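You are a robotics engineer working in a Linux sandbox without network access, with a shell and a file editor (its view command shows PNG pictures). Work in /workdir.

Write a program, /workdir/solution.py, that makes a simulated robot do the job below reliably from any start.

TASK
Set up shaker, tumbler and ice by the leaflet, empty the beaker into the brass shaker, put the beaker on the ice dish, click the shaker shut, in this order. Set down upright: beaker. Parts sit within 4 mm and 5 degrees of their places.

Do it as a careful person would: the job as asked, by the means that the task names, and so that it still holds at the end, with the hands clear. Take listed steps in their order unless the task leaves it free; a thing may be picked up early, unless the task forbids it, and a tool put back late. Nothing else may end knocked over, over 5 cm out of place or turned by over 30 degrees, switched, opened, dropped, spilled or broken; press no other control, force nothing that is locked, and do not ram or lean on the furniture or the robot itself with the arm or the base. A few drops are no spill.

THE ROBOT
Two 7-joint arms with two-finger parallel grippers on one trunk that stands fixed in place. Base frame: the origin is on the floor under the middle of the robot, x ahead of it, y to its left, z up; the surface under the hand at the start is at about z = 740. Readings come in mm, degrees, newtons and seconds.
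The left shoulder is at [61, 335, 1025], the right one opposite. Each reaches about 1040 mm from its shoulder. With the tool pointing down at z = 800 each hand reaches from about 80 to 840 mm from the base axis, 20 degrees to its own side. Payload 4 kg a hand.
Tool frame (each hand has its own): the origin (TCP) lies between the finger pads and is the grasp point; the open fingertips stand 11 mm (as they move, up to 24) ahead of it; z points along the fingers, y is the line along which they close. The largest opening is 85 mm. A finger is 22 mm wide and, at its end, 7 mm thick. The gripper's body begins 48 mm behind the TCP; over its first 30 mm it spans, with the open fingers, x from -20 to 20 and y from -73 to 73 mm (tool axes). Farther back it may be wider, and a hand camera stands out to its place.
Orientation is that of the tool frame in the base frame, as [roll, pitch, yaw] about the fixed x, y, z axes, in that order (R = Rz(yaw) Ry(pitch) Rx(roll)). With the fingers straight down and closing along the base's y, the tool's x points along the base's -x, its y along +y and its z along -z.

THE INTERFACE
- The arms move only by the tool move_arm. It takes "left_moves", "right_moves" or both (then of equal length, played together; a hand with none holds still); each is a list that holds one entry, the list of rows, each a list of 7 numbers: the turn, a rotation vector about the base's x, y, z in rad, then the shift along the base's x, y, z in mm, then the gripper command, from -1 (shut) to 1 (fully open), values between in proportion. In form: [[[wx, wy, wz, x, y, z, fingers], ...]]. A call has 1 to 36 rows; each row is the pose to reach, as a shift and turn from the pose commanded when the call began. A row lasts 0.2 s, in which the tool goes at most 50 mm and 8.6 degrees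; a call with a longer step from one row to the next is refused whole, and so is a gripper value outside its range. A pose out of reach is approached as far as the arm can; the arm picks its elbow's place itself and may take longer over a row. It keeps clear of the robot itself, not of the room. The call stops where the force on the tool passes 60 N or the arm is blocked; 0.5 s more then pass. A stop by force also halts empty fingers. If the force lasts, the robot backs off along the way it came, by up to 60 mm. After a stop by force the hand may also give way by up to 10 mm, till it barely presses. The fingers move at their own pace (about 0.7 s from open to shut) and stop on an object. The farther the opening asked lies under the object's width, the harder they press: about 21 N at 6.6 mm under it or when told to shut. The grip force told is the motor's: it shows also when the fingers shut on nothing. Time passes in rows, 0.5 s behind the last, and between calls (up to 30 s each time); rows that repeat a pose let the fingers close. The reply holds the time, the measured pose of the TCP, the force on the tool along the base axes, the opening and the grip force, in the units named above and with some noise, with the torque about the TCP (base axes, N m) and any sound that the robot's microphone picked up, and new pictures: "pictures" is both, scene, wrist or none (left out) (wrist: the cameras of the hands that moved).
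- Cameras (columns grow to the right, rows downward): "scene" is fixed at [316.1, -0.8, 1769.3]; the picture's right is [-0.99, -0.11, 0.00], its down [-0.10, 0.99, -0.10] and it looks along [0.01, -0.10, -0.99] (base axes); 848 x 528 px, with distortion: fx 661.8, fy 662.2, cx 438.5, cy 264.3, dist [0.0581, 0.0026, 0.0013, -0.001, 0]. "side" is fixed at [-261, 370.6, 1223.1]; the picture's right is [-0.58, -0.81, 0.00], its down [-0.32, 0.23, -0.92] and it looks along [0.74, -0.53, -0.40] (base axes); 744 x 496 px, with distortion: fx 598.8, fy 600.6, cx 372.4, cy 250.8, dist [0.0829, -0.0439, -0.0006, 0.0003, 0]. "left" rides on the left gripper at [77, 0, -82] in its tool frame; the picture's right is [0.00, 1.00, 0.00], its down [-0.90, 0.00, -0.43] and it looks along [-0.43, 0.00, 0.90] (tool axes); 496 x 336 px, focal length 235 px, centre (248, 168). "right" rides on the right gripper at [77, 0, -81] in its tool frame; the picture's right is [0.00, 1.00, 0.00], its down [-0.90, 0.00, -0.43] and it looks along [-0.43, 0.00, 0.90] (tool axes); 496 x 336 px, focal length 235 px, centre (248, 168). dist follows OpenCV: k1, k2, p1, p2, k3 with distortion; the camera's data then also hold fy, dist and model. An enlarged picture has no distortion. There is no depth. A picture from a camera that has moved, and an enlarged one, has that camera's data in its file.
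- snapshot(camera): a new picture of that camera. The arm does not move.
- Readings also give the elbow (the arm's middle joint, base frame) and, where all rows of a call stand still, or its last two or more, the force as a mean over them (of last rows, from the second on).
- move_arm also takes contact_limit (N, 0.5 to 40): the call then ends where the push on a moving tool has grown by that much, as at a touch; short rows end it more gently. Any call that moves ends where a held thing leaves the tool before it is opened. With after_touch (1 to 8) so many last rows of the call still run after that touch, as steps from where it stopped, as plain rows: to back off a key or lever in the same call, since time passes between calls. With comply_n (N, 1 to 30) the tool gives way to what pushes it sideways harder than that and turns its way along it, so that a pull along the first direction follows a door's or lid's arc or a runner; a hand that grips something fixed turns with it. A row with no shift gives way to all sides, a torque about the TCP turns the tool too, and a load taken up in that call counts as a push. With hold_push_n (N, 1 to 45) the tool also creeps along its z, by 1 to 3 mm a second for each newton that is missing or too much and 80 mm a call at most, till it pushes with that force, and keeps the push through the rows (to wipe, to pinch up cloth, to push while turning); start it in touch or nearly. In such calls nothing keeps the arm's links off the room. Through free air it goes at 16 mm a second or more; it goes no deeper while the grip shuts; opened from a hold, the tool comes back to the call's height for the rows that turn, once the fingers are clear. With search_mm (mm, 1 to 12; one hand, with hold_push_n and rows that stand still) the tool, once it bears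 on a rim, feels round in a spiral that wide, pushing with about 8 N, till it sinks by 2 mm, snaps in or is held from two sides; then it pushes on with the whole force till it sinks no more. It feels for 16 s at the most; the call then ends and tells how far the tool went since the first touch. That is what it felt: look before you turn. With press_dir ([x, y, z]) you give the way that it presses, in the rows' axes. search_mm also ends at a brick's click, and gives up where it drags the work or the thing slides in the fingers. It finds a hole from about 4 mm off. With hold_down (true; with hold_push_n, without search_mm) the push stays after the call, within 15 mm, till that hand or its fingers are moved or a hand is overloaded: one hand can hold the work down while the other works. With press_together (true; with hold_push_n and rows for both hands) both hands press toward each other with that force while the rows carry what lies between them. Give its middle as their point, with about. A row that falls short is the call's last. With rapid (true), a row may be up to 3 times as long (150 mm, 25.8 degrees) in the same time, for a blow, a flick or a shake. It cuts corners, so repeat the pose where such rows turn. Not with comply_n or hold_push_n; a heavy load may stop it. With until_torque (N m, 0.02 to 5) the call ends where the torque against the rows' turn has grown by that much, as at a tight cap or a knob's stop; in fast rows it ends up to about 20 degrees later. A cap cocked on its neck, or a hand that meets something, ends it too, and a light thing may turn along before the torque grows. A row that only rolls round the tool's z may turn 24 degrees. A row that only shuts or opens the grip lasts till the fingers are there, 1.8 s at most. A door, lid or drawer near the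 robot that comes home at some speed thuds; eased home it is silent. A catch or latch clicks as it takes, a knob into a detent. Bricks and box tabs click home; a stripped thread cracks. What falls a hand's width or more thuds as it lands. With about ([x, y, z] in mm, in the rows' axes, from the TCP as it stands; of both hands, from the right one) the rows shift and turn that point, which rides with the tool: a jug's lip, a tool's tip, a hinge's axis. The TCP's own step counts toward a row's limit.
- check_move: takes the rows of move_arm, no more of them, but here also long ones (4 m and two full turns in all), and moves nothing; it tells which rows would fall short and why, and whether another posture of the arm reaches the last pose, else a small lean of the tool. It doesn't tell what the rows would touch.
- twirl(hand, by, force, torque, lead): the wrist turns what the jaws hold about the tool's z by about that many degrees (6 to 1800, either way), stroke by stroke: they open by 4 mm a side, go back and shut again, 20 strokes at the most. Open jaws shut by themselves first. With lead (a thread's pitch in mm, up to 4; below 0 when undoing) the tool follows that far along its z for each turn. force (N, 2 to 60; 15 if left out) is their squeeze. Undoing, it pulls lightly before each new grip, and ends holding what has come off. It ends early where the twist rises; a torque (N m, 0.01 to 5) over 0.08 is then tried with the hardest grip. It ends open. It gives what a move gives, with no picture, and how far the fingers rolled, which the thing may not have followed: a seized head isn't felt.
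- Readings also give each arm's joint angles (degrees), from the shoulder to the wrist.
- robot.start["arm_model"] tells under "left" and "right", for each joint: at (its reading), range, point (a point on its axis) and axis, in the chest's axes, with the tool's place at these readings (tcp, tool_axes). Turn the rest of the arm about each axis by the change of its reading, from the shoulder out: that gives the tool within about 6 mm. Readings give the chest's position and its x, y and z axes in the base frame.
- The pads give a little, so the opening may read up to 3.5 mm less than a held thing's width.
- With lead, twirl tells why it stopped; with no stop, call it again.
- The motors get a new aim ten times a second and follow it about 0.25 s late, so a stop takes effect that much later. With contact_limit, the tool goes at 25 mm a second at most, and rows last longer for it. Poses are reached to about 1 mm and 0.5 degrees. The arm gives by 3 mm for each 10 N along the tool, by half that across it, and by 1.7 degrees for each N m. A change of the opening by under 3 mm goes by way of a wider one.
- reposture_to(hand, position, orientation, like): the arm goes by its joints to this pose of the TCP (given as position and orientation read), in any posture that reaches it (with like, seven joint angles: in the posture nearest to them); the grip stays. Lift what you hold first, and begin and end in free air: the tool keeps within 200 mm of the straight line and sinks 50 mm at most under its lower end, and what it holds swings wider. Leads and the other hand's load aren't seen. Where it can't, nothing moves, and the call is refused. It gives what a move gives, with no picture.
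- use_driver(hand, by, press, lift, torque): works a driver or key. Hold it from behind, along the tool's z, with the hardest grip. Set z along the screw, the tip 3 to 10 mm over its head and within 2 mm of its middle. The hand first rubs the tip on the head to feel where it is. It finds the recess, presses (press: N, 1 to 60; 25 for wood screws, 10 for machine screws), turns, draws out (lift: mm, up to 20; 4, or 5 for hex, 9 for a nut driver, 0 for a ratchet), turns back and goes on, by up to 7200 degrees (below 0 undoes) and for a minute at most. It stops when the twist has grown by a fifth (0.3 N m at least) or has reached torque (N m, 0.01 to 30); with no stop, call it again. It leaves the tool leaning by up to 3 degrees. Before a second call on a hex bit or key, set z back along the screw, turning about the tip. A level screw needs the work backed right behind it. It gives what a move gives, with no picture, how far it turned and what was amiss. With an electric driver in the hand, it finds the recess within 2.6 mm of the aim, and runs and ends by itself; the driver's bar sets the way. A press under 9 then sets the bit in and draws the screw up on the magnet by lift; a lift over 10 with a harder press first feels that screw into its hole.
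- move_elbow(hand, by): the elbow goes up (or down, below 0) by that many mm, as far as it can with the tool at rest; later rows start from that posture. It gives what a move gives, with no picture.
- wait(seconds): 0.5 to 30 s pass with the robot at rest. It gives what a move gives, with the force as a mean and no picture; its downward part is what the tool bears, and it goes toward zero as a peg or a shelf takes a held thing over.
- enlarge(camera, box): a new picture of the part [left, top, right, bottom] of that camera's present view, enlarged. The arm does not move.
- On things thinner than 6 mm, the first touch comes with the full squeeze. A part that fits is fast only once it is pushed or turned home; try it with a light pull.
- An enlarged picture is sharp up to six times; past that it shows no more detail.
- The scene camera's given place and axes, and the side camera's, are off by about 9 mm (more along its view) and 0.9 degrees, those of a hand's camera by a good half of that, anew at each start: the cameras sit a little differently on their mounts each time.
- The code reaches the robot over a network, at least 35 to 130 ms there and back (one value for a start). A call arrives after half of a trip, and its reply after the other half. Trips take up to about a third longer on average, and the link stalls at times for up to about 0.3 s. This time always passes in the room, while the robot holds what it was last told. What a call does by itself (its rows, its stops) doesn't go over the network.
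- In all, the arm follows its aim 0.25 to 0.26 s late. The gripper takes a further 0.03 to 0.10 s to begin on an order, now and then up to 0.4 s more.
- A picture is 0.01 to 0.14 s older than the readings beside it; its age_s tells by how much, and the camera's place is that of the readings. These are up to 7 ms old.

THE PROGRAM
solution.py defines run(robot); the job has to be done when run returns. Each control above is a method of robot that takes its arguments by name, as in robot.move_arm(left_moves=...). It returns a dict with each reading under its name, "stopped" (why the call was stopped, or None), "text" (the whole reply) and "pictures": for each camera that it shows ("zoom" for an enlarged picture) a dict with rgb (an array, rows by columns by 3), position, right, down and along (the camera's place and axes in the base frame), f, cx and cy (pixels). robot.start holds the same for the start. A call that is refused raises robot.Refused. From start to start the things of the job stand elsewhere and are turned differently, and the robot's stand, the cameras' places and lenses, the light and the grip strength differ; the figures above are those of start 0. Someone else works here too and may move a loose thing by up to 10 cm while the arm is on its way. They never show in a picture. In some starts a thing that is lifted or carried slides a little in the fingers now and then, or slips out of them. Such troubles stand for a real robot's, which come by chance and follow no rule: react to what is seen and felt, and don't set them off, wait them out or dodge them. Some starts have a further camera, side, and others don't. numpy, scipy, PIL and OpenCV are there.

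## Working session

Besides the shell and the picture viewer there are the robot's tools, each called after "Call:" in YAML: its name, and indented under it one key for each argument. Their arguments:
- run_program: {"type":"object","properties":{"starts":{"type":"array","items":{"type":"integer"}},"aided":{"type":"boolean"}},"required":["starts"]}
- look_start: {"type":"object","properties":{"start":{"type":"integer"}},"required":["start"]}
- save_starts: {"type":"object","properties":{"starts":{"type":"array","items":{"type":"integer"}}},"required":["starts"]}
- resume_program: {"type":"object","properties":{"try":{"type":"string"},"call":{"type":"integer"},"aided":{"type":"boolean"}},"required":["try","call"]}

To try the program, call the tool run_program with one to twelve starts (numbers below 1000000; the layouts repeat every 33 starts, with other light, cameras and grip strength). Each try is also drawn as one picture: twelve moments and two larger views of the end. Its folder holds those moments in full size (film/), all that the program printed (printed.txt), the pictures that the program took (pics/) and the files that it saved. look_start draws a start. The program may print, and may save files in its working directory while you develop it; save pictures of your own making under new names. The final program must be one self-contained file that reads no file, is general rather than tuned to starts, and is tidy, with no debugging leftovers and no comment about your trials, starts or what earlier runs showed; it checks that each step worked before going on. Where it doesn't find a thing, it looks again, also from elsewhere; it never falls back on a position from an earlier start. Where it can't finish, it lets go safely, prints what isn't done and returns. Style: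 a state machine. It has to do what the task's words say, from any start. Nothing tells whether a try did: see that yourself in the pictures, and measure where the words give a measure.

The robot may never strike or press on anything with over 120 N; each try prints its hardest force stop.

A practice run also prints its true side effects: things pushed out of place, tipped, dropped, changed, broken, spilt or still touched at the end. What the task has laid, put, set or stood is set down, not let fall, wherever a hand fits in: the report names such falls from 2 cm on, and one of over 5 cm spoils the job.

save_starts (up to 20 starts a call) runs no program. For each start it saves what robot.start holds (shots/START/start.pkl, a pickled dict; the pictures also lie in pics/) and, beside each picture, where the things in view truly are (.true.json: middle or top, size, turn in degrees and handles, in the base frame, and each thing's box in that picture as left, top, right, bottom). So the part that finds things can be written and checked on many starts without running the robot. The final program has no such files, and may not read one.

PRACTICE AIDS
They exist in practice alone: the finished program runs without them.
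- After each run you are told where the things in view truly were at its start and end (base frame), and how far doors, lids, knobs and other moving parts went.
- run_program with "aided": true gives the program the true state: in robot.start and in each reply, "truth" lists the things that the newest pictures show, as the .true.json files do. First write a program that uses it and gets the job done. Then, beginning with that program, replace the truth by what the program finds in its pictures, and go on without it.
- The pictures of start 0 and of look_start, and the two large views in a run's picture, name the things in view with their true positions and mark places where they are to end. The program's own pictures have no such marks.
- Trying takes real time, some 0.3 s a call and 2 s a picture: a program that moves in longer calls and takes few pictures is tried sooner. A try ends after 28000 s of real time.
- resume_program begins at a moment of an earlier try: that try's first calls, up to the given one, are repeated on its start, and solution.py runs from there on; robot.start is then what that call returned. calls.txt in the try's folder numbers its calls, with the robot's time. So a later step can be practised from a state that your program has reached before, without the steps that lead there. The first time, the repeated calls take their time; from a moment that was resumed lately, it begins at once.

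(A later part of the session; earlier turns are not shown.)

```bash
cd /workdir && wc -l src/*.py && cat build.sh && cat src/00_head.py src/10_arm.py
```

```text
  119 src/00_head.py
  189 src/10_arm.py
  237 src/20_view.py
  285 src/30_shapes.py
  264 src/40_find.py
  159 src/50_plan.py
  254 src/60_hand.py
  463 src/70_job.py
 1970 total
#!/bin/sh
cd /workdir; cat src/*.py > solution.py
if [ "$1" = dev ]; then cat dev/hook.py >> solution.py; fi
python3 -c "import ast;ast.parse(open('solution.py').read())" && wc -l solution.py
"""Sets up a cocktail shaker by its leaflet, fills it from the beaker and clicks it shut.

Lengths are in mm, angles in degrees, forces in N; places are in the robot's base frame.
"""
from itertools import islice, product

import cv2
import numpy as np
from scipy.spatial.transform import Rotation

UP = np.array([0.0, 0.0, 1.0])
HANDS = ("left", "right")
TABLE = 740.0
FULL_OPENING = 85.0
WRIST = 310.0


class Trouble(Exception):
    """A step did not work out."""


# ---------------------------------------------------------------- geometry

def unit(v):
    v = np.asarray(v, float)
    return v / np.maximum(np.linalg.norm(v, axis=-1, keepdims=True), 1e-12)


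def level(azimuth):
    """The level unit vector at this azimuth."""
    a = np.radians(azimuth)
    return np.array([np.cos(a), np.sin(a), 0.0])


def azimuth_of(v):
    return float(np.degrees(np.arctan2(v[1], v[0])))


def angle_between(a, b):
    return float(np.degrees(np.arccos(np.clip(unit(a) @ unit(b), -1, 1))))


def wrap(angle, period=360.0):
    return (angle + period / 2) % period - period / 2


def turn(axis, angle):
    return Rotation.from_rotvec(unit(axis) * np.radians(angle)).as_matrix()


def rotvec(R):
    return Rotation.from_matrix(R).as_rotvec()


def swing(a, b):
    """The least turn that takes direction a to direction b."""
    axis = np.cross(a, b)
    if np.linalg.norm(axis) < 1e-9:
        return np.eye(3) if np.dot(a, b) > 0 else turn(np.cross(a, [0.3, 0.5, 0.8]), 180)
    return turn(axis, angle_between(a, b))


class Pose:
    """A place p and an orientation R."""

    def __init__(self, p=(0, 0, 0), R=None):
        self.p = np.array(p, float)
        self.R = np.eye(3) if R is None else np.array(R, float)

    def __matmul__(self, other):
        return Pose(self.p + self.R @ other.p, self.R @ other.R)

    def __call__(self, points):
        return np.asarray(points, float) @ self.R.T + self.p

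    def local(self, points):
        return (np.asarray(points, float) - self.p) @ self.R

    def inverse(self):
        return Pose(-self.R.T @ self.p, self.R.T)

    def shifted(self, by):
        return Pose(self.p + by, self.R)

    def at_height(self, z):
        return Pose([self.p[0], self.p[1], z], self.R)

    def turned(self, R, about):
        return Pose(about + R @ (self.p - about), R @ self.R)

    def towards(self, other, part):
        step = Rotation.from_rotvec(part * rotvec(other.R @ self.R.T)).as_matrix()
        return Pose(self.p + part * (other.p - self.p), step @ self.R)

    def gap(self, other):
        """Distance and angle to the other pose."""
        angle = np.degrees(np.linalg.norm(rotvec(other.R @ self.R.T)))
        return float(np.linalg.norm(other.p - self.p)), float(angle)

    @property
    def axis(self):
        return self.R[:, 2]

    @property
    def tilt(self):
        return angle_between(self.axis, UP)

    @property
    def yaw(self):
        return azimuth_of(self.R[:, 0])


def tool_axes(heading, lean=0.0):
    """Fingers down with the camera on the heading's side; lean swings them out that way."""
    h, t = level(heading), np.radians(lean)
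    x, z = h * np.cos(t) + UP * np.sin(t), h * np.sin(t) - UP * np.cos(t)
    return np.column_stack([x, np.cross(z, x), z])


# ---------------------------------------------------------------- the arms

class Kinematics:
    """One arm's joints, worked out for many postures at once."""

    EASY = np.array([0.0, 15.0, 0.0, 85.0, 0.0, 80.0, 0.0])

    def __init__(self, model, chest):
        self.at = np.array(model["at"], float)
        self.low, self.high = np.array(model["range"], float).T
        self.points = np.array(model["point"], float) + chest
        self.axes = unit(model["axis"])
        self.tcp = np.array(model["tcp"], float) + chest
        self.tool = np.array(model["tool_axes"], float).T
        self.cross = np.array([np.cross(np.eye(3), a) for a in self.axes])
        self.shoulder = self.points[1]

    def forward(self, q):
        """Tool places, tool axes, joint points and joint axes."""
        d = np.radians(q - self.at)
        R, t = np.tile(np.eye(3), (len(q), 1, 1)), np.zeros((len(q), 3))
        points, axes = [], []
        for i, K in enumerate(self.cross):
            points.append(R @ self.points[i] + t)
            axes.append(R @ self.axes[i])
            s, c = np.sin(d[:, i, None, None]), np.cos(d[:, i, None, None])
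            R = R @ (np.eye(3) + s * K + (1 - c) * (K @ K))
            t = points[-1] - R @ self.points[i]
        return R @ self.tcp + t, R @ self.tool, np.stack(points, 1), np.stack(axes, 1)

    def solve(self, q, p, R, rounds):
        """Postures near q for the tool poses (p, R), and by how much they miss."""
        middle, half = (self.high + self.low) / 2, (self.high - self.low) / 2
        for k in range(rounds + 1):
            tcp, tool, points, axes = self.forward(q)
            twist = Rotation.from_matrix(R @ tool.transpose(0, 2, 1)).as_rotvec()
            error = np.hstack([(p - tcp) / 300, twist])
            if k == rounds:
                return q, 300 * np.linalg.norm(error, axis=1)
            lever = np.cross(axes, tcp[:, None] - points) / 300
            J = np.concatenate([lever, axes], 2).transpose(0, 2, 1)
            Jt = J.transpose(0, 2, 1)
            pull = -0.4 * ((q - middle) / half) ** 5
            pull[:, :3] += np.cross(axes[:, :3], points[:, 3:4] - points[:, :3])[:, :, 2] / 3000
            rest = error - (J @ pull[:, :, None])[:, :, 0]
            step = pull + (Jt @ np.linalg.solve(J @ Jt + 4e-4 * np.eye(6), rest[:, :, None]))[:, :, 0]
            step /= np.maximum(1, np.abs(step).max(1, keepdims=True) / 0.35)
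            q = np.clip(q + np.degrees(step), self.low, self.high)

    def margin(self, q, miss):
        """Degrees left to the nearest joint's end; below zero where the pose is missed."""
        room = np.minimum(q - self.low, self.high - q)
        room[:, 3] = np.minimum(q[:, 3] - 14, 2 * (self.high[3] - q[:, 3]))
        room[:, 5] = np.minimum(room[:, 5], np.abs(q[:, 5]) + 3)
        return np.where(miss < 6, room.min(1), -miss)

    def follow(self, q, paths):
        """Runs along equally long lists of poses; gives last postures and least margins."""
        q = np.broadcast_to(q, (len(paths), 7)).astype(float)
        least = np.full(len(paths), np.inf)
        p0, R0 = self.forward(q)[:2]
        for k in range(len(paths[0])):
            p1, R1 = np.array([a[k].p for a in paths]), np.array([a[k].R for a in paths])
            twist = Rotation.from_matrix(R1 @ R0.transpose(0, 2, 1)).as_rotvec()
            far = max(np.linalg.norm(p1 - p0, axis=1).max() / 80, np.linalg.norm(twist, axis=1).max() / 0.3)
            steps = int(far) + 1
            for part in np.arange(1, steps + 1) / steps:
                R = Rotation.from_rotvec(part * twist).as_matrix() @ R0
                q, miss = self.solve(q, p0 + part * (p1 - p0), R, 4)
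                least = np.minimum(least, self.margin(q, miss))
            p0, R0 = p1, R1
        return q, least

    def easy_postures(self, poses):
        """For each pose the posture with the elbow up and the joints unwound, and its margin."""
        p, R = np.array([a.p for a in poses]), np.array([a.R for a in poses])
        q = np.tile(self.EASY, (len(poses), 1))
        out = p - WRIST * R[:, :, 2] - self.shoulder
        q[:, 0] = np.clip(np.degrees(np.arctan2(out[:, 1], out[:, 0])), -110, 110) * self.axes[0, 2]
        q, miss = self.solve(q, p, R, 30)
        return q, self.margin(q, miss)


class Arm:
    """Moves one arm through poses given in the base frame."""

    def __init__(self, link, side):
        self.link, self.side = link, side
        self.sign = 1 if side == "left" else -1
        start = link.robot.start
        self.kinematics = Kinematics(start["arm_model"][side], np.array(start["chest position"], float))
        self.aim = self.pose
        self.opening = FULL_OPENING

    def read(self, name):
        return np.array(self.link.reply[f"{self.side}_{name}"], float)

    @property
    def pose(self):
        R = Rotation.from_euler("xyz", self.read("orientation"), degrees=True).as_matrix()
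        return Pose(self.read("position"), R)

    @property
    def joints(self):
        return self.read("joint angles")

    @property
    def width(self):
        return float(self.read("grip_width"))

    @property
    def force(self):
        return self.read("wrist_force")

    def outward(self, point):
        """The azimuth at which the point lies from the shoulder."""
        return azimuth_of(point - self.kinematics.shoulder)

    def allowing_for_sag(self, pose):
        """What to aim at so that the tool gets to the pose, going by how it misses its present aim."""
        return Pose(pose.p + self.aim.p - self.pose.p, self.aim.R @ self.pose.R.T @ pose.R)

    def rows(self, poses):
        fingers = float(np.clip(2 * self.opening / FULL_OPENING - 1, -1, 1))
        rows = [[*map(float, rotvec(a.R @ self.aim.R.T)), *map(float, a.p - self.aim.p), fingers] for a in poses]
        return {f"{self.side}_moves": [rows]}

    def reaches(self, poses):
        """Whether the robot itself finds all these poses in reach, one after the other."""
        return "every row is in reach" in self.link.call("check_move", **self.rows(poses))["text"]

    def play(self, poses, **options):
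        """One call with a row for each pose; tells why it stopped, if it did."""
        stopped = self.link.call("move_arm", **self.rows(poses), **options)["stopped"]
        distance, angle = self.pose.gap(poses[-1])
        if distance > (20 if "contact_limit" in options else 8) or angle > 4:
            stopped = stopped or "the arm fell short"
        self.aim = self.pose if stopped else poses[-1]
        return stopped

    def move(self, *way, speed=220.0, spin=40.0, gently=False, rest=0, **options):
        """Goes along straight lines through the poses; gently, it eases in and out."""
        corners = [self.aim, *way]
        gaps = np.array([a.gap(b) for a, b in zip(corners, corners[1:])])
        times = np.concatenate([[0], np.cumsum(np.maximum(gaps[:, 0] / speed, gaps[:, 1] / spin) + 1e-6)])
        count = int(np.ceil(times[-1] / 0.2)) + (3 if gently else 0)
        pace = np.ones(count)
        if gently:
            pace = np.minimum(1, np.minimum(np.arange(1, count + 1), np.arange(count, 0, -1)) / 4)
        poses = []
        for t in times[-1] * np.cumsum(pace) / pace.sum():
            k = min(np.searchsorted(times, t), len(way)) - 1
            poses.append(corners[k].towards(corners[k + 1], min(1, (t - times[k]) / (times[k + 1] - times[k]))))
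        poses += [way[-1]] * rest
        for first in range(0, len(poses), 36):
            stopped = self.play(poses[first:first + 36], **options)
            if stopped:
                return stopped
        return None

    def set_fingers(self, opening):
        self.opening = opening
        self.play([self.aim])

    def reposture(self, pose, like):
        angles = Rotation.from_matrix(pose.R).as_euler("xyz", degrees=True)
        try:
            self.link.call("reposture_to", hand=self.side, position=pose.p.tolist(),
                           orientation=angles.tolist(), like=[float(a) for a in like])
        except self.link.robot.Refused:
            return False
        self.aim = self.pose
        return self.pose.gap(pose)[0] < 10


class Link:
    """Calls the robot, keeps its newest readings and counts the clicks it hears."""

    def __init__(self, robot):
        self.robot, self.reply, self.clicks = robot, robot.start, 0

    def call(self, name, **arguments):
        reply = getattr(self.robot, name)(**arguments)
        self.reply = {**self.reply, **reply}
        sounds = [line for line in reply.get("text", "").splitlines() if "heard" in line]
        self.clicks += any("snap" in line or "click" in line for line in sounds)
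        return reply
```

```bash
cd /workdir && cat src/20_view.py src/30_shapes.py
```

```text
# ---------------------------------------------------------------- pictures

class View:
    """A picture free of distortion, with its camera's data."""

    def __init__(self, picture, mount=None, hidden=None):
        self.rgb = picture["rgb"]
        self.f, self.centre = float(picture["f"]), np.array([picture["cx"], picture["cy"]], float) - 0.5
        axes = np.column_stack([picture[name] for name in ("right", "down", "along")])
        self.told = Pose(picture["position"], Rotation.from_matrix(axes).as_matrix())
        self.mount = mount or Pose()
        self.hidden = hidden
        self._slopes = None

    @property
    def camera(self):
        return self.told @ self.mount

    def project(self, points):
        """Pixels and depths of the points."""
        q = self.camera.local(points)
        depth = np.maximum(q[..., 2], 1e-3)
        return self.centre + self.f * q[..., :2] / depth[..., None], depth

    def shows(self, pixels, border=3, masked=True):
        height, width = self.rgb.shape[:2]
        inside = (pixels > border).all(-1) & (pixels < (width - 1 - border, height - 1 - border)).all(-1)
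        if masked and self.hidden is not None:
            at = np.where(inside[..., None], pixels, 0).astype(int)
            inside &= ~self.hidden[at[..., 1], at[..., 0]]
        return inside

    def colours(self, points):
        """Which of the points the picture shows, and the colours there."""
        pixels = self.project(points)[0]
        shown = self.shows(pixels)
        at = np.round(pixels[shown]).astype(int)
        return shown, self.rgb[at[:, 1], at[:, 0]].astype(float)

    @property
    def slopes(self):
        """How colour changes at each pixel: the sums of dx dx, dx dy and dy dy."""
        if self._slopes is None:
            self._slopes = colour_slopes(self.rgb, 0.8)
        return self._slopes

    def plan(self, grid, z, image=None):
        """The picture as a map of the level plane at height z, and where that map is valid."""
        camera = self.camera
        K = np.array([[self.f, 0, self.centre[0]], [0, self.f, self.centre[1]], [0, 0, 1]])
        onto = np.column_stack([[grid.step, 0, 0], [0, grid.step, 0], np.append(grid.low, z) - camera.p])
        H = K @ camera.R.T @ onto
        free = np.ones(self.rgb.shape[:2], np.uint8) if self.hidden is None else (~self.hidden).astype(np.uint8)
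        warped = cv2.warpPerspective(self.rgb if image is None else image, H, grid.size,
                                     flags=cv2.INTER_LINEAR | cv2.WARP_INVERSE_MAP, borderMode=cv2.BORDER_REPLICATE)
        valid = cv2.warpPerspective(free, H, grid.size, flags=cv2.INTER_NEAREST | cv2.WARP_INVERSE_MAP)
        ahead = H[2, 0] * np.arange(grid.size[0]) + H[2, 1] * np.arange(grid.size[1])[:, None] + H[2, 2] > 0
        return warped, (valid > 0) & ahead


class Grid:
    """A level raster; its columns run along x and its rows along y."""

    def __init__(self, low, high, step):
        self.low, self.step = np.array(low[:2], float), step
        self.size = tuple(int(n) + 1 for n in (np.array(high[:2]) - self.low) / step)

    def place(self, row, column, z):
        return np.array([*(self.low + self.step * np.array([column, row])), z])

    def points(self, z):
        rows, columns = np.mgrid[:self.size[1], :self.size[0]] * self.step
        return np.dstack([columns + self.low[0], rows + self.low[1], np.full(rows.shape, z)])


def colour_slopes(rgb, blur):
    image = cv2.GaussianBlur(np.log(rgb.astype(np.float32) + 25), (0, 0), blur)
    dx, dy = (cv2.Scharr(image, -1, *order, scale=1 / 32) for order in ((1, 0), (0, 1)))
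    ones = np.ones((1, 3), np.float32)
    return cv2.merge([cv2.transform(a * b, ones) for a, b in ((dx, dx), (dx, dy), (dy, dy))])


def edge_strength(slopes, nx, ny):
    """How much more the colour changes across the direction (nx, ny) than along it."""
    xx, xy, yy = slopes[..., 0], slopes[..., 1], slopes[..., 2]
    across = np.maximum(nx * nx * xx + 2 * nx * ny * xy + ny * ny * yy, 0)
    return np.sqrt(across) - np.sqrt(np.maximum(xx + yy - across, 0))


def warmth(rgb):
    """Near 0 for grey things and larger for wood and brass."""
    rgb = np.asarray(rgb, np.float32)
    return (rgb[..., 0] - rgb[..., 2]) / (rgb[..., 0] + rgb[..., 2] + 20)


def brassiness(rgb):
    """From 0 for wood and grey things to 1 for brass."""
    rgb = np.asarray(rgb, np.float32)
    yellow = (rgb[..., 1] - rgb[..., 2]) / (rgb[..., 1] + rgb[..., 2] + 12)
    return np.clip((yellow - 0.31) / 0.15, 0, 1)


def redness(rgb):
    """Larger for the drink than for anything else."""
    rgb = np.asarray(rgb, np.float32)
    return (rgb[..., 0] + rgb[..., 2] - 2 * rgb[..., 1]) / (rgb.sum(-1) + 40)


def peaks(score, count, apart):
    """The highest cells of a map, each some cells apart from the others."""
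    score, found = score.astype(np.float32), []
    for _ in range(count):
        row, column = np.unravel_index(np.argmax(score), score.shape)
        found.append((float(score[row, column]), row, column))
        score[max(0, row - apart):row + apart + 1, max(0, column - apart):column + apart + 1] = -np.inf
    return found


# ---------------------------------------------------------------- fitting outlines to edges

class Edges:
    """The picture edges that lie near a shape's outline, as distances in mm across it."""

    KEPT = 5

    def __init__(self, shape, pose, views, reach, others=()):
        parts = [self.search(shape, pose, view, k, reach, others) for k, view in enumerate(views)]
        parts = [part for part in parts if part]
        self.count = sum(len(part[0]) for part in parts)
        if parts:
            self.points, self.normals, self.offsets, self.strengths, self.grain, self.view = (
                np.concatenate(a) for a in zip(*parts))

    def search(self, shape, pose, view, number, reach, others):
        camera = view.camera
        pixel, depth = view.project(pose(shape.middle))
        if not view.shows(pixel, -view.f * (shape.radius + shape.height) / depth, masked=False):
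            return None
        points, tangents = shape.outline(pose.local(camera.p))
        points, tangents = pose(points), tangents @ pose.R.T
        pixels, depth = view.project(points)
        keep = view.shows(pixels) & (depth > 30)
        for other in others:
            keep[keep] = ~other.hides(points[keep], camera.p)
        if keep.sum() < 4:
            return None
        points, tangents, pixels, depth = (a[keep] for a in (points, tangents, pixels, depth))
        normals = unit(np.cross(points - camera.p, tangents))
        flat = (normals @ camera.R)[:, :2]
        grain = depth / view.f * np.linalg.norm(flat, axis=1)
        flat = unit(flat).astype(np.float32)
        span = int(np.clip(reach / np.median(grain), 3, 150)) + 1
        path = pixels[:, None] + np.arange(-span, span + 1)[:, None] * flat[:, None]
        slopes = cv2.remap(view.slopes, path.astype(np.float32), None, cv2.INTER_LINEAR)
        strength = np.maximum(edge_strength(slopes, flat[:, :1], flat[:, 1:]), 0) * view.shows(path, 1)
        before, here, after = strength[:, :-2], strength[:, 1:-1], strength[:, 2:]
        tops = np.where((here > before) & (here >= after), here, 0)
        where = np.arange(1 - span, span) + 0.5 * (before - after) / np.minimum(before - 2 * here + after, -1e-9)
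        best = np.argsort(-tops / (1 + (where / span) ** 2), axis=1)[:, :self.KEPT]
        tops, where = np.take_along_axis(tops, best, 1), np.take_along_axis(where, best, 1)
        offsets = np.where(tops > 0, where, 1e3) * grain[:, None]
        strengths = tops ** 2 / (tops ** 2 + shape.contrast ** 2)
        return points, normals, offsets, strengths, grain, np.full(len(points), number)

    def levers(self, about):
        """How far a shift and a turn about that point carry each point across the outline."""
        return np.hstack([self.normals, np.cross(self.points - about, self.normals)])

    def match(self, moved, slack):
        width = np.hypot(slack, 0.7 * self.grain)
        return self.strengths * np.exp(-0.5 * ((self.offsets - moved[..., None]) / width[:, None]) ** 2), width

    def settle(self, levers, starts, stiffness, slacks, rest=0.0):
        """From each start, the small move that lays the outline best onto edges; gives the best one."""
        moves = np.array(starts, float)
        for slack in slacks:
            for _ in range(3):
                fit, width = self.match(moves @ levers.T, slack)
                total = fit.sum(2)
                goal = (fit * self.offsets).sum(2) / (total + 1e-9)
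                weighted = (total / (total + 0.15) / width ** 2)[:, :, None] * levers
                moves = np.linalg.solve(levers.T @ weighted + np.diag(stiffness),
                                        ((goal[:, None] @ weighted)[:, 0] + stiffness * rest)[..., None])[..., 0]
        merit = self.match(moves @ levers.T, slacks[-1])[0].max(2).sum(1)
        return moves[np.argmax(merit - 0.1 * (moves - rest) ** 2 @ stiffness)]

    def score(self, doubt=0.0):
        """From 0 to 1, how well edges lie on the points; doubt counts as so many points with no edge."""
        if not self.count:
            return 0.0
        return float(self.match(np.zeros(self.count), 0.4)[0].max(1).sum() / (self.count + doubt))


def fit_pose(shape, pose, views, reach, others=(), freedom=None):
    """Fits a pose that is off by up to reach; gives it with the share of its outline that is seen.

    freedom holds how far the pose is expected to shift along, and turn about, the base's axes.
    """
    freedom = np.array(freedom if freedom is not None else [30, 30, 30, 30, 30, 30], float)
    freedom[3:] = np.radians(freedom[3:])
    spread = np.minimum(freedom, 0.5 * reach / np.array([1, 1, 1] + [1.5 * shape.radius] * 3))
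    starts = np.vstack([np.zeros(6), np.random.default_rng(0).normal(size=(11, 6)) * spread])
    done = np.zeros(6)
    for width, slacks in ((1.5 * reach, (reach / 3, reach / 6)), (reach / 2 + 1, (reach / 6, 0.7)), (2, (0.5, 0.3))):
        edges = Edges(shape, pose, views, width, others)
        if edges.count < 12:
            return pose, 0.0
        middle = pose(shape.middle)
        move = edges.settle(edges.levers(middle), starts, 1 / freedom ** 2, slacks, -done)
        pose = pose.turned(Rotation.from_rotvec(move[3:]).as_matrix(), middle).shifted(move[:3])
        done, starts = done + move, np.zeros((1, 6))
    return pose, Edges(shape, pose, views, 2, others).score(0.4 * min(shape.radius, 45) * len(views) ** 0.5)


def fit_mount(shape, pose, views):
    """Corrects the mount that the views share, by a thing that stands level; gives its pose and fit."""
    mount = views[0].mount
    stiffness = 1 / np.array([20, 20, 1e-3, 1e-5, 1e-5, 0.2, 6, 6, 6, 0.012, 0.012, 0.012]) ** 2
    spread = np.array([8, 8, 0, 0, 0, 0.04, 4, 4, 4, 0.008, 0.008, 0.008])
    starts = np.vstack([np.zeros(12), np.random.default_rng(0).normal(size=(24, 12)) * spread])
    for reach, slacks in ((24, (5, 3, 2)), (5, (2, 1, 0.6)), (2, (0.5, 0.3)), (1.5, (0.3, 0.15))):
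        edges = Edges(shape, pose, views, reach)
        if edges.count < 60:
            return pose, 0.0
        by_camera = np.zeros((edges.count, 6))
        for k, view in enumerate(views):
            levers = -edges.levers(view.camera.p)[edges.view == k]
            by_camera[edges.view == k] = np.hstack([levers[:, :3] @ view.camera.R, levers[:, 3:] @ view.camera.R])
        rest = np.concatenate([np.zeros(6), -mount.p, -rotvec(mount.R)])
        move = edges.settle(np.hstack([edges.levers(pose.p), by_camera]), starts, stiffness, slacks, rest)
        starts = np.zeros((1, 12))
        pose = pose.turned(Rotation.from_rotvec(move[3:6]).as_matrix(), pose.p).shifted(move[:3])
        moved = mount @ Pose(move[6:9], Rotation.from_rotvec(move[9:]).as_matrix())
        mount.p, mount.R = moved.p, moved.R
    return pose, Edges(shape, pose, views, 2).score()


# ---------------------------------------------------------------- shapes
# A shape's origin is the middle of its foot. Its outline, as seen from an eye in its own frame,
# is a set of points with their tangents; its distance is below zero inside it.

def circle(radius, z, count=None, x=0.0):
    count = count or int(max(16, radius * 1.5))
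    a = (np.arange(count) + 0.5) * 2 * np.pi / count
    return (np.column_stack([x + radius * np.cos(a), radius * np.sin(a), np.full(count, z)]),
            np.column_stack([-np.sin(a), np.cos(a), np.zeros(count)]))


def stroke(start, end, spacing=4.0):
    start, end = np.array(start, float), np.array(end, float)
    count = int(np.linalg.norm(end - start) / spacing) + 2
    return np.linspace(start, end, count), np.tile(unit(end - start), (count, 1))


def joined(lines):
    return np.vstack([line[0] for line in lines]), np.vstack([line[1] for line in lines])


def only(line, keep):
    return line[0][keep], line[1][keep]


def oblong(half_x, half_y, corner, z):
    """A level rounded oblong, run anticlockwise."""
    x, y = half_x - corner, half_y - corner
    points, tangents = circle(corner, z, 12)
    corners = (points + np.sign(points) * [x, y, 0], tangents)
    return joined([corners, stroke([half_x, -y, z], [half_x, y, z]), stroke([x, half_y, z], [-x, half_y, z]),
                   stroke([-half_x, y, z], [-half_x, -y, z]), stroke([-x, -half_y, z], [x, -half_y, z])])


def facing(line, eye):
    """How far the eye stands on the outer side of each point of a level, anticlockwise line."""
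    return ((eye - line[0]) * np.cross(line[1], UP)).sum(1)


class Block:
    """A shape that fills a box."""

    contrast = 0.04
    clear = False

    def __init__(self, length, width, height):
        self.half = np.array([length, width, height]) / 2
        self.height, self.middle = height, UP * height / 2
        self.radius = float(np.hypot(length, width) / 2)

    def distance(self, points):
        out = np.abs(points - self.middle) - self.half
        return np.linalg.norm(np.maximum(out, 0), axis=-1) + np.minimum(out.max(-1), 0)

    def top(self, points):
        """The height of its upper face at the points' x and y."""
        return np.where((np.abs(points[..., :2]) < self.half[:2]).all(-1), self.height, -1e3)

    def skin(self):
        """Points on its surface, the lowest first."""
        return self.middle + self.half * [(x, y, z) for z in (-1, 0, 1) for x in (-1, 0, 1) for y in (-1, 0, 1)]


class Stand(Block):
    """The slate stand; its wells are given by their place along it and their radius."""

    WELLS = {"shaker": (48.0, 36.0), "tumbler": (-54.0, 31.8)}
    FLOOR = 7.8

    def outline(self, eye):
        rim = oblong(100, 50, 13, 18.5)
        lines = [only(rim, facing(rim, eye) < 0)]
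        for x, radius in self.WELLS.values():
            lip, floor = circle(radius + 0.7, 18.3, x=x), circle(radius, self.FLOOR - 0.3, x=x)
            lines += [only(lip, facing(lip, eye) > 0.08 * eye[2]), only(floor, facing(floor, eye) < -0.05 * eye[2])]
        return joined(lines)


class Dish(Block):
    FLOOR = 4.0

    def outline(self, eye):
        return oblong(94.5, 38.5, 14, 8)

    def top(self, points):
        return np.where((np.abs(points[..., :2]) < self.half[:2] - 4).all(-1), self.FLOOR, super().top(points))


class Cube(Block):
    contrast = 0.02
    clear = True

    def outline(self, eye):
        seen, lines = eye - self.middle, []
        for along, a, b in ((0, 1, 2), (1, 2, 0), (2, 0, 1)):
            for sa, sb in ((1, 1), (1, -1), (-1, 1), (-1, -1)):
                if sa * seen[a] > 18.5 or sb * seen[b] > 18.5:
                    mid = self.middle + 17.7 * (sa * np.eye(3)[a] + sb * np.eye(3)[b])
                    lines.append(stroke(mid - 14 * np.eye(3)[along], mid + 14 * np.eye(3)[along], 3))
        return joined(lines) if lines else (np.zeros((0, 3)), np.zeros((0, 3)))


class Leaflet:
    """The card on its easel; its origin is the middle of its lower edge, and it leans back along x."""

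    contrast, clear, radius, height = 0.04, False, 290.0, 265.0
    SLOPE = np.array([153.0, 0.0, 265.0])
    middle = SLOPE / 4

    def outline(self, eye):
        side = np.array([0, 210.0, 0])
        return joined([stroke(-side, side, 6)] + [stroke(s * side, s * side + self.SLOPE / 2, 6) for s in (1, -1)])

    def distance(self, points):
        x, y, z = np.moveaxis(points, -1, 0)
        out = np.stack([points @ unit([-self.SLOPE[2], 0, self.SLOPE[0]]), np.abs(y) - 210, z - 265, x - 200], -1)
        return np.linalg.norm(np.maximum(out, 0), axis=-1) + np.minimum(out.max(-1), 0)


class Round:
    """A body of revolution, by its profile of (radius, height) and the rings that show as edges.

    With a bead, its one ring is the middle of a round rim of that radius.
    """

    def __init__(self, profile, rings, bead=0.0, clear=False):
        self.profile, self.rings, self.bead, self.clear = np.array(profile, float), rings, bead, clear
        self.contrast = 0.03 if clear else 0.04
        self.radius, self.height = self.profile.max(0)
        self.middle = UP * self.height / 2
        steps = np.diff(self.profile, axis=0)
        self.normals = np.vstack([[0, -1], unit(np.column_stack([steps[:, 1], -steps[:, 0]])), [0, 1]])

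    def radius_at(self, z):
        return np.interp(z, self.profile[:, 1], self.profile[:, 0])

    def skin(self):
        """Points on its surface, the lowest first."""
        heights = np.union1d(self.profile[:, 1], np.arange(0, self.height, 12))
        return np.vstack([circle(self.radius_at(z), z, 16)[0] for z in heights])

    def near_side(self, eye):
        """Points on that part of its outer wall which the eye sees."""
        points = []
        for a, b, normal in zip(self.profile, self.profile[1:], self.normals[1:]):
            for radius, z in np.linspace(a, b, int(np.linalg.norm(b - a) / 6) + 2)[1:-1]:
                ring = circle(radius, z, 16)
                square = facing(ring, eye) * normal[0] + (eye[2] - z) * normal[1]
                points.append(ring[0][square > 0.15 * np.linalg.norm(eye)])
        return np.vstack(points)

    def outline(self, eye):
        lines = [] if self.bead else [circle(*ring) for ring in self.rings]
        for k, corner in enumerate(self.profile[:-1]):
            if tuple(corner) not in self.rings:
                ring = circle(*corner)
                out, up = facing(ring, eye), eye[2] - corner[1]
                below, above = (out * n[0] + up * n[1] for n in self.normals[k:k + 2])
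                lines.append(only(ring, below * above < 0))
        for a, b, normal in zip(self.profile, self.profile[1:], self.normals[1:]):
            if normal[0] > 0.3 and b[1] - a[1] > 4:
                cosine = (a[0] - normal[1] / normal[0] * (eye[2] - a[1])) / max(np.hypot(*eye[:2]), 1e-6)
                for side in (1, -1) if abs(cosine) < 0.95 else ():
                    out = level(azimuth_of(eye) + side * np.degrees(np.arccos(cosine)))
                    line = stroke(a[0] * out + a[1] * UP, b[0] * out + b[1] * UP)
                    lines.append(only(line, slice(1, -1)))
        points, tangents = joined(lines)
        ray = points[:, None] + np.geomspace(1.5, 110, 16)[:, None] * unit(eye - points)[:, None]
        z = ray[..., 2]
        inside = (np.hypot(ray[..., 0], ray[..., 1]) < self.radius_at(z) - 0.5) & (z > 0.2) & (z < self.height - 0.2)
        lines = [only((points, tangents), ~inside.any(1))]
        if self.bead:
            points, tangents = circle(*self.rings[0])
            across = self.bead * unit(np.cross(points - eye, tangents))
            under = (eye[2] < self.height) & (facing((points, tangents), eye) < 0)
            lines += [only((points + side * across, tangents), ~under) for side in (1, -1)]
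        return joined(lines)

    def distance(self, points):
        r, z = np.hypot(points[..., 0], points[..., 1]), points[..., 2]
        corners = np.vstack([[0, 0], self.profile, [0, self.height]])
        here, least = np.stack([r, z], -1), np.inf
        for a, b in zip(corners, corners[1:]):
            part = np.clip((here - a) @ (b - a) / ((b - a) @ (b - a)), 0, 1)
            least = np.minimum(least, np.linalg.norm(here - a - part[..., None] * (b - a), axis=-1))
        return np.where((r < self.radius_at(z)) & (z > 0) & (z < self.height), -least, least)


SHAPES = {
    "unseen": Block(1100, 800, 140),
    "board": Block(660, 210, 10),
    "stand": Stand(200, 100, 20),
    "dish": Dish(190, 78, 9),
    "cube": Cube(37, 37, 37),
    "leaflet": Leaflet(),
    "shaker": Round([(33.4, 0), (35.0, 3), (41.5, 117.3)], [(40.5, 116.4)], bead=0.55),
    "tumbler": Round([(29.5, 0), (32.8, 71.5)], [(31.8, 70.4)], bead=1.1, clear=True),
    "beaker": Round([(26.3, 0), (28.8, 111.3)], [(27.8, 110)], bead=1.05, clear=True),
    "strainer": Round([(36, 0), (37.5, 7), (41.1, 7.5), (41.1, 8.4), (5, 8.8), (5, 14), (8, 14.5), (7.6, 26.4), (6.5, 27)],
                      [(41.1, 8.4), (35.4, 8.7), (7.6, 26.4)]),
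    "lid": Round([(43.4, 0), (43.4, 10.4), (39.8, 20), (32, 31), (19.8, 41), (19.8, 58)], [(19.15, 57.8)], bead=0.6),
    "cap": Round([(22.3, 0), (22.3, 19.9), (19.9, 23.6), (1, 23.7)], [(22.3, 19.9), (19.9, 23.6)]),
}


class Thing:
    """Something on the table, where it was last seen."""

    def __init__(self, kind, pose, score=1.0):
        self.kind, self.shape, self.pose, self.score = kind, SHAPES[kind], pose, score
        self.size = float(np.hypot(self.shape.radius, self.shape.height / 2))

    @property
    def centre(self):
        return self.pose(self.shape.middle)

    def distance(self, points):
        return self.shape.distance(self.pose.local(points))

    def top(self, points):
        """The height of its upper face over or under the points."""
        local = self.pose.local(points)
        return self.pose(np.column_stack([local[:, :2], self.shape.top(local)]))[:, 2]

    def hides(self, points, eye):
        """Which of the points it keeps the eye from seeing."""
        rays = unit(eye - points)
        nearest = ((self.centre - points) * rays).sum(1)
        hidden = np.linalg.norm(points + np.maximum(nearest, 0)[:, None] * rays - self.centre, axis=1) < self.size
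        if hidden.any():
            along = np.maximum(nearest[hidden, None] + np.linspace(-self.size, self.size, 11), 3)
            probes = points[hidden, None] + along[..., None] * rays[hidden, None]
            hidden[hidden] = (self.distance(probes) < -0.5).any(1)
        return hidden


# ---------------------------------------------------------------- the hand's shape, in the tool frame

CAMERA_PLACE = np.array([77.0, 0.0, -82.0])


def fingertip(opening):
    """How far the fingertips stand ahead of the TCP."""
    return float(np.sqrt(57 ** 2 - (opening / 2 - 6.2) ** 2) - 33)


def finger_parts(opening):
    """Pad, backing, joint and links of a finger on the +y side: a half width in x and corners (y, z)."""
    y, z = opening / 2, fingertip(opening)
    knuckle = np.array([np.interp(opening, [0, 37, 85], [58, 68, 73]), np.interp(opening, [0, 37, 85], [-68, -76, -90])])
    return [(11, [(y, z), (y + 7, z), (y + 7, z - 40), (y, z - 40)]),
            (11, [(y + 7, z - 6), (y + 13.5, z - 7), (y + 13.5, z - 39), (y + 7, z - 39)]),
            (13.5, [(y + 13.5, z - 39), (y + 30, z - 46), (y + 31, z - 55), (y + 13.5, z - 56)]),
            (13.5, [(y + 31, z - 50), tuple(knuckle), tuple(knuckle - [13, 4]), (y + 18, z - 56)]),
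            (19.5, [(y + 1, z - 43), (y + 13, z - 41), (19, -85), (7, -85)]),
            (20, [(0, -55), (24, -55), (38, -85), (0, -85)])]


def finger_mask(view, tool, opening, margin):
    """The pixels of a hand's view that its own fingers cover."""
    mask = np.zeros(view.rgb.shape[:2], np.uint8)
    for half, corners in finger_parts(opening):
        for side in (1, -1):
            points = np.array([[x, side * (y + dy), z + dz] for y, z in corners for x in (-half - margin, half + margin)
                               for dy in (-margin, margin) for dz in (-margin, margin)])
            pixels, depth = view.project(tool(points))
            pixels = np.clip(pixels[depth > 5], -2e4, 2e4).astype(np.int32)
            cv2.fillConvexPoly(mask, cv2.convexHull(pixels), 1)
    return mask > 0


def hand_body(opening):
    """Balls that fill the hand and the wrist, as centres and radii."""
    balls = []
    for half, corners in finger_parts(opening):
        for a, b in zip(corners, corners[1:] + corners[:1]):
            for y, z in np.linspace(a, b, int(np.hypot(a[0] - b[0], a[1] - b[1]) / 9) + 1, endpoint=False):
                balls += [(x, side * y, z, 0) for x in (-half, 0, half) for side in (1, -1)]
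    balls += [(0, 0, -112, 40), (0, 0, -145, 45), (0, 0, -185, 47), (0, 0, -230, 47), (0, 0, -275, 50), (0, 0, -315, 55)]
    balls += [(82 + x, y, -93 + x / 2, 18) for x in (-12, 12) for y in (-12, 12)] + [(55, 0, -125, 18)]
    balls += [(60, y, -185, 28) for y in (-25, 0, 25)] + [(-45, 0, -150, 28)]
    balls = np.array(balls, float)
    return balls[:, :3], balls[:, 3]
```

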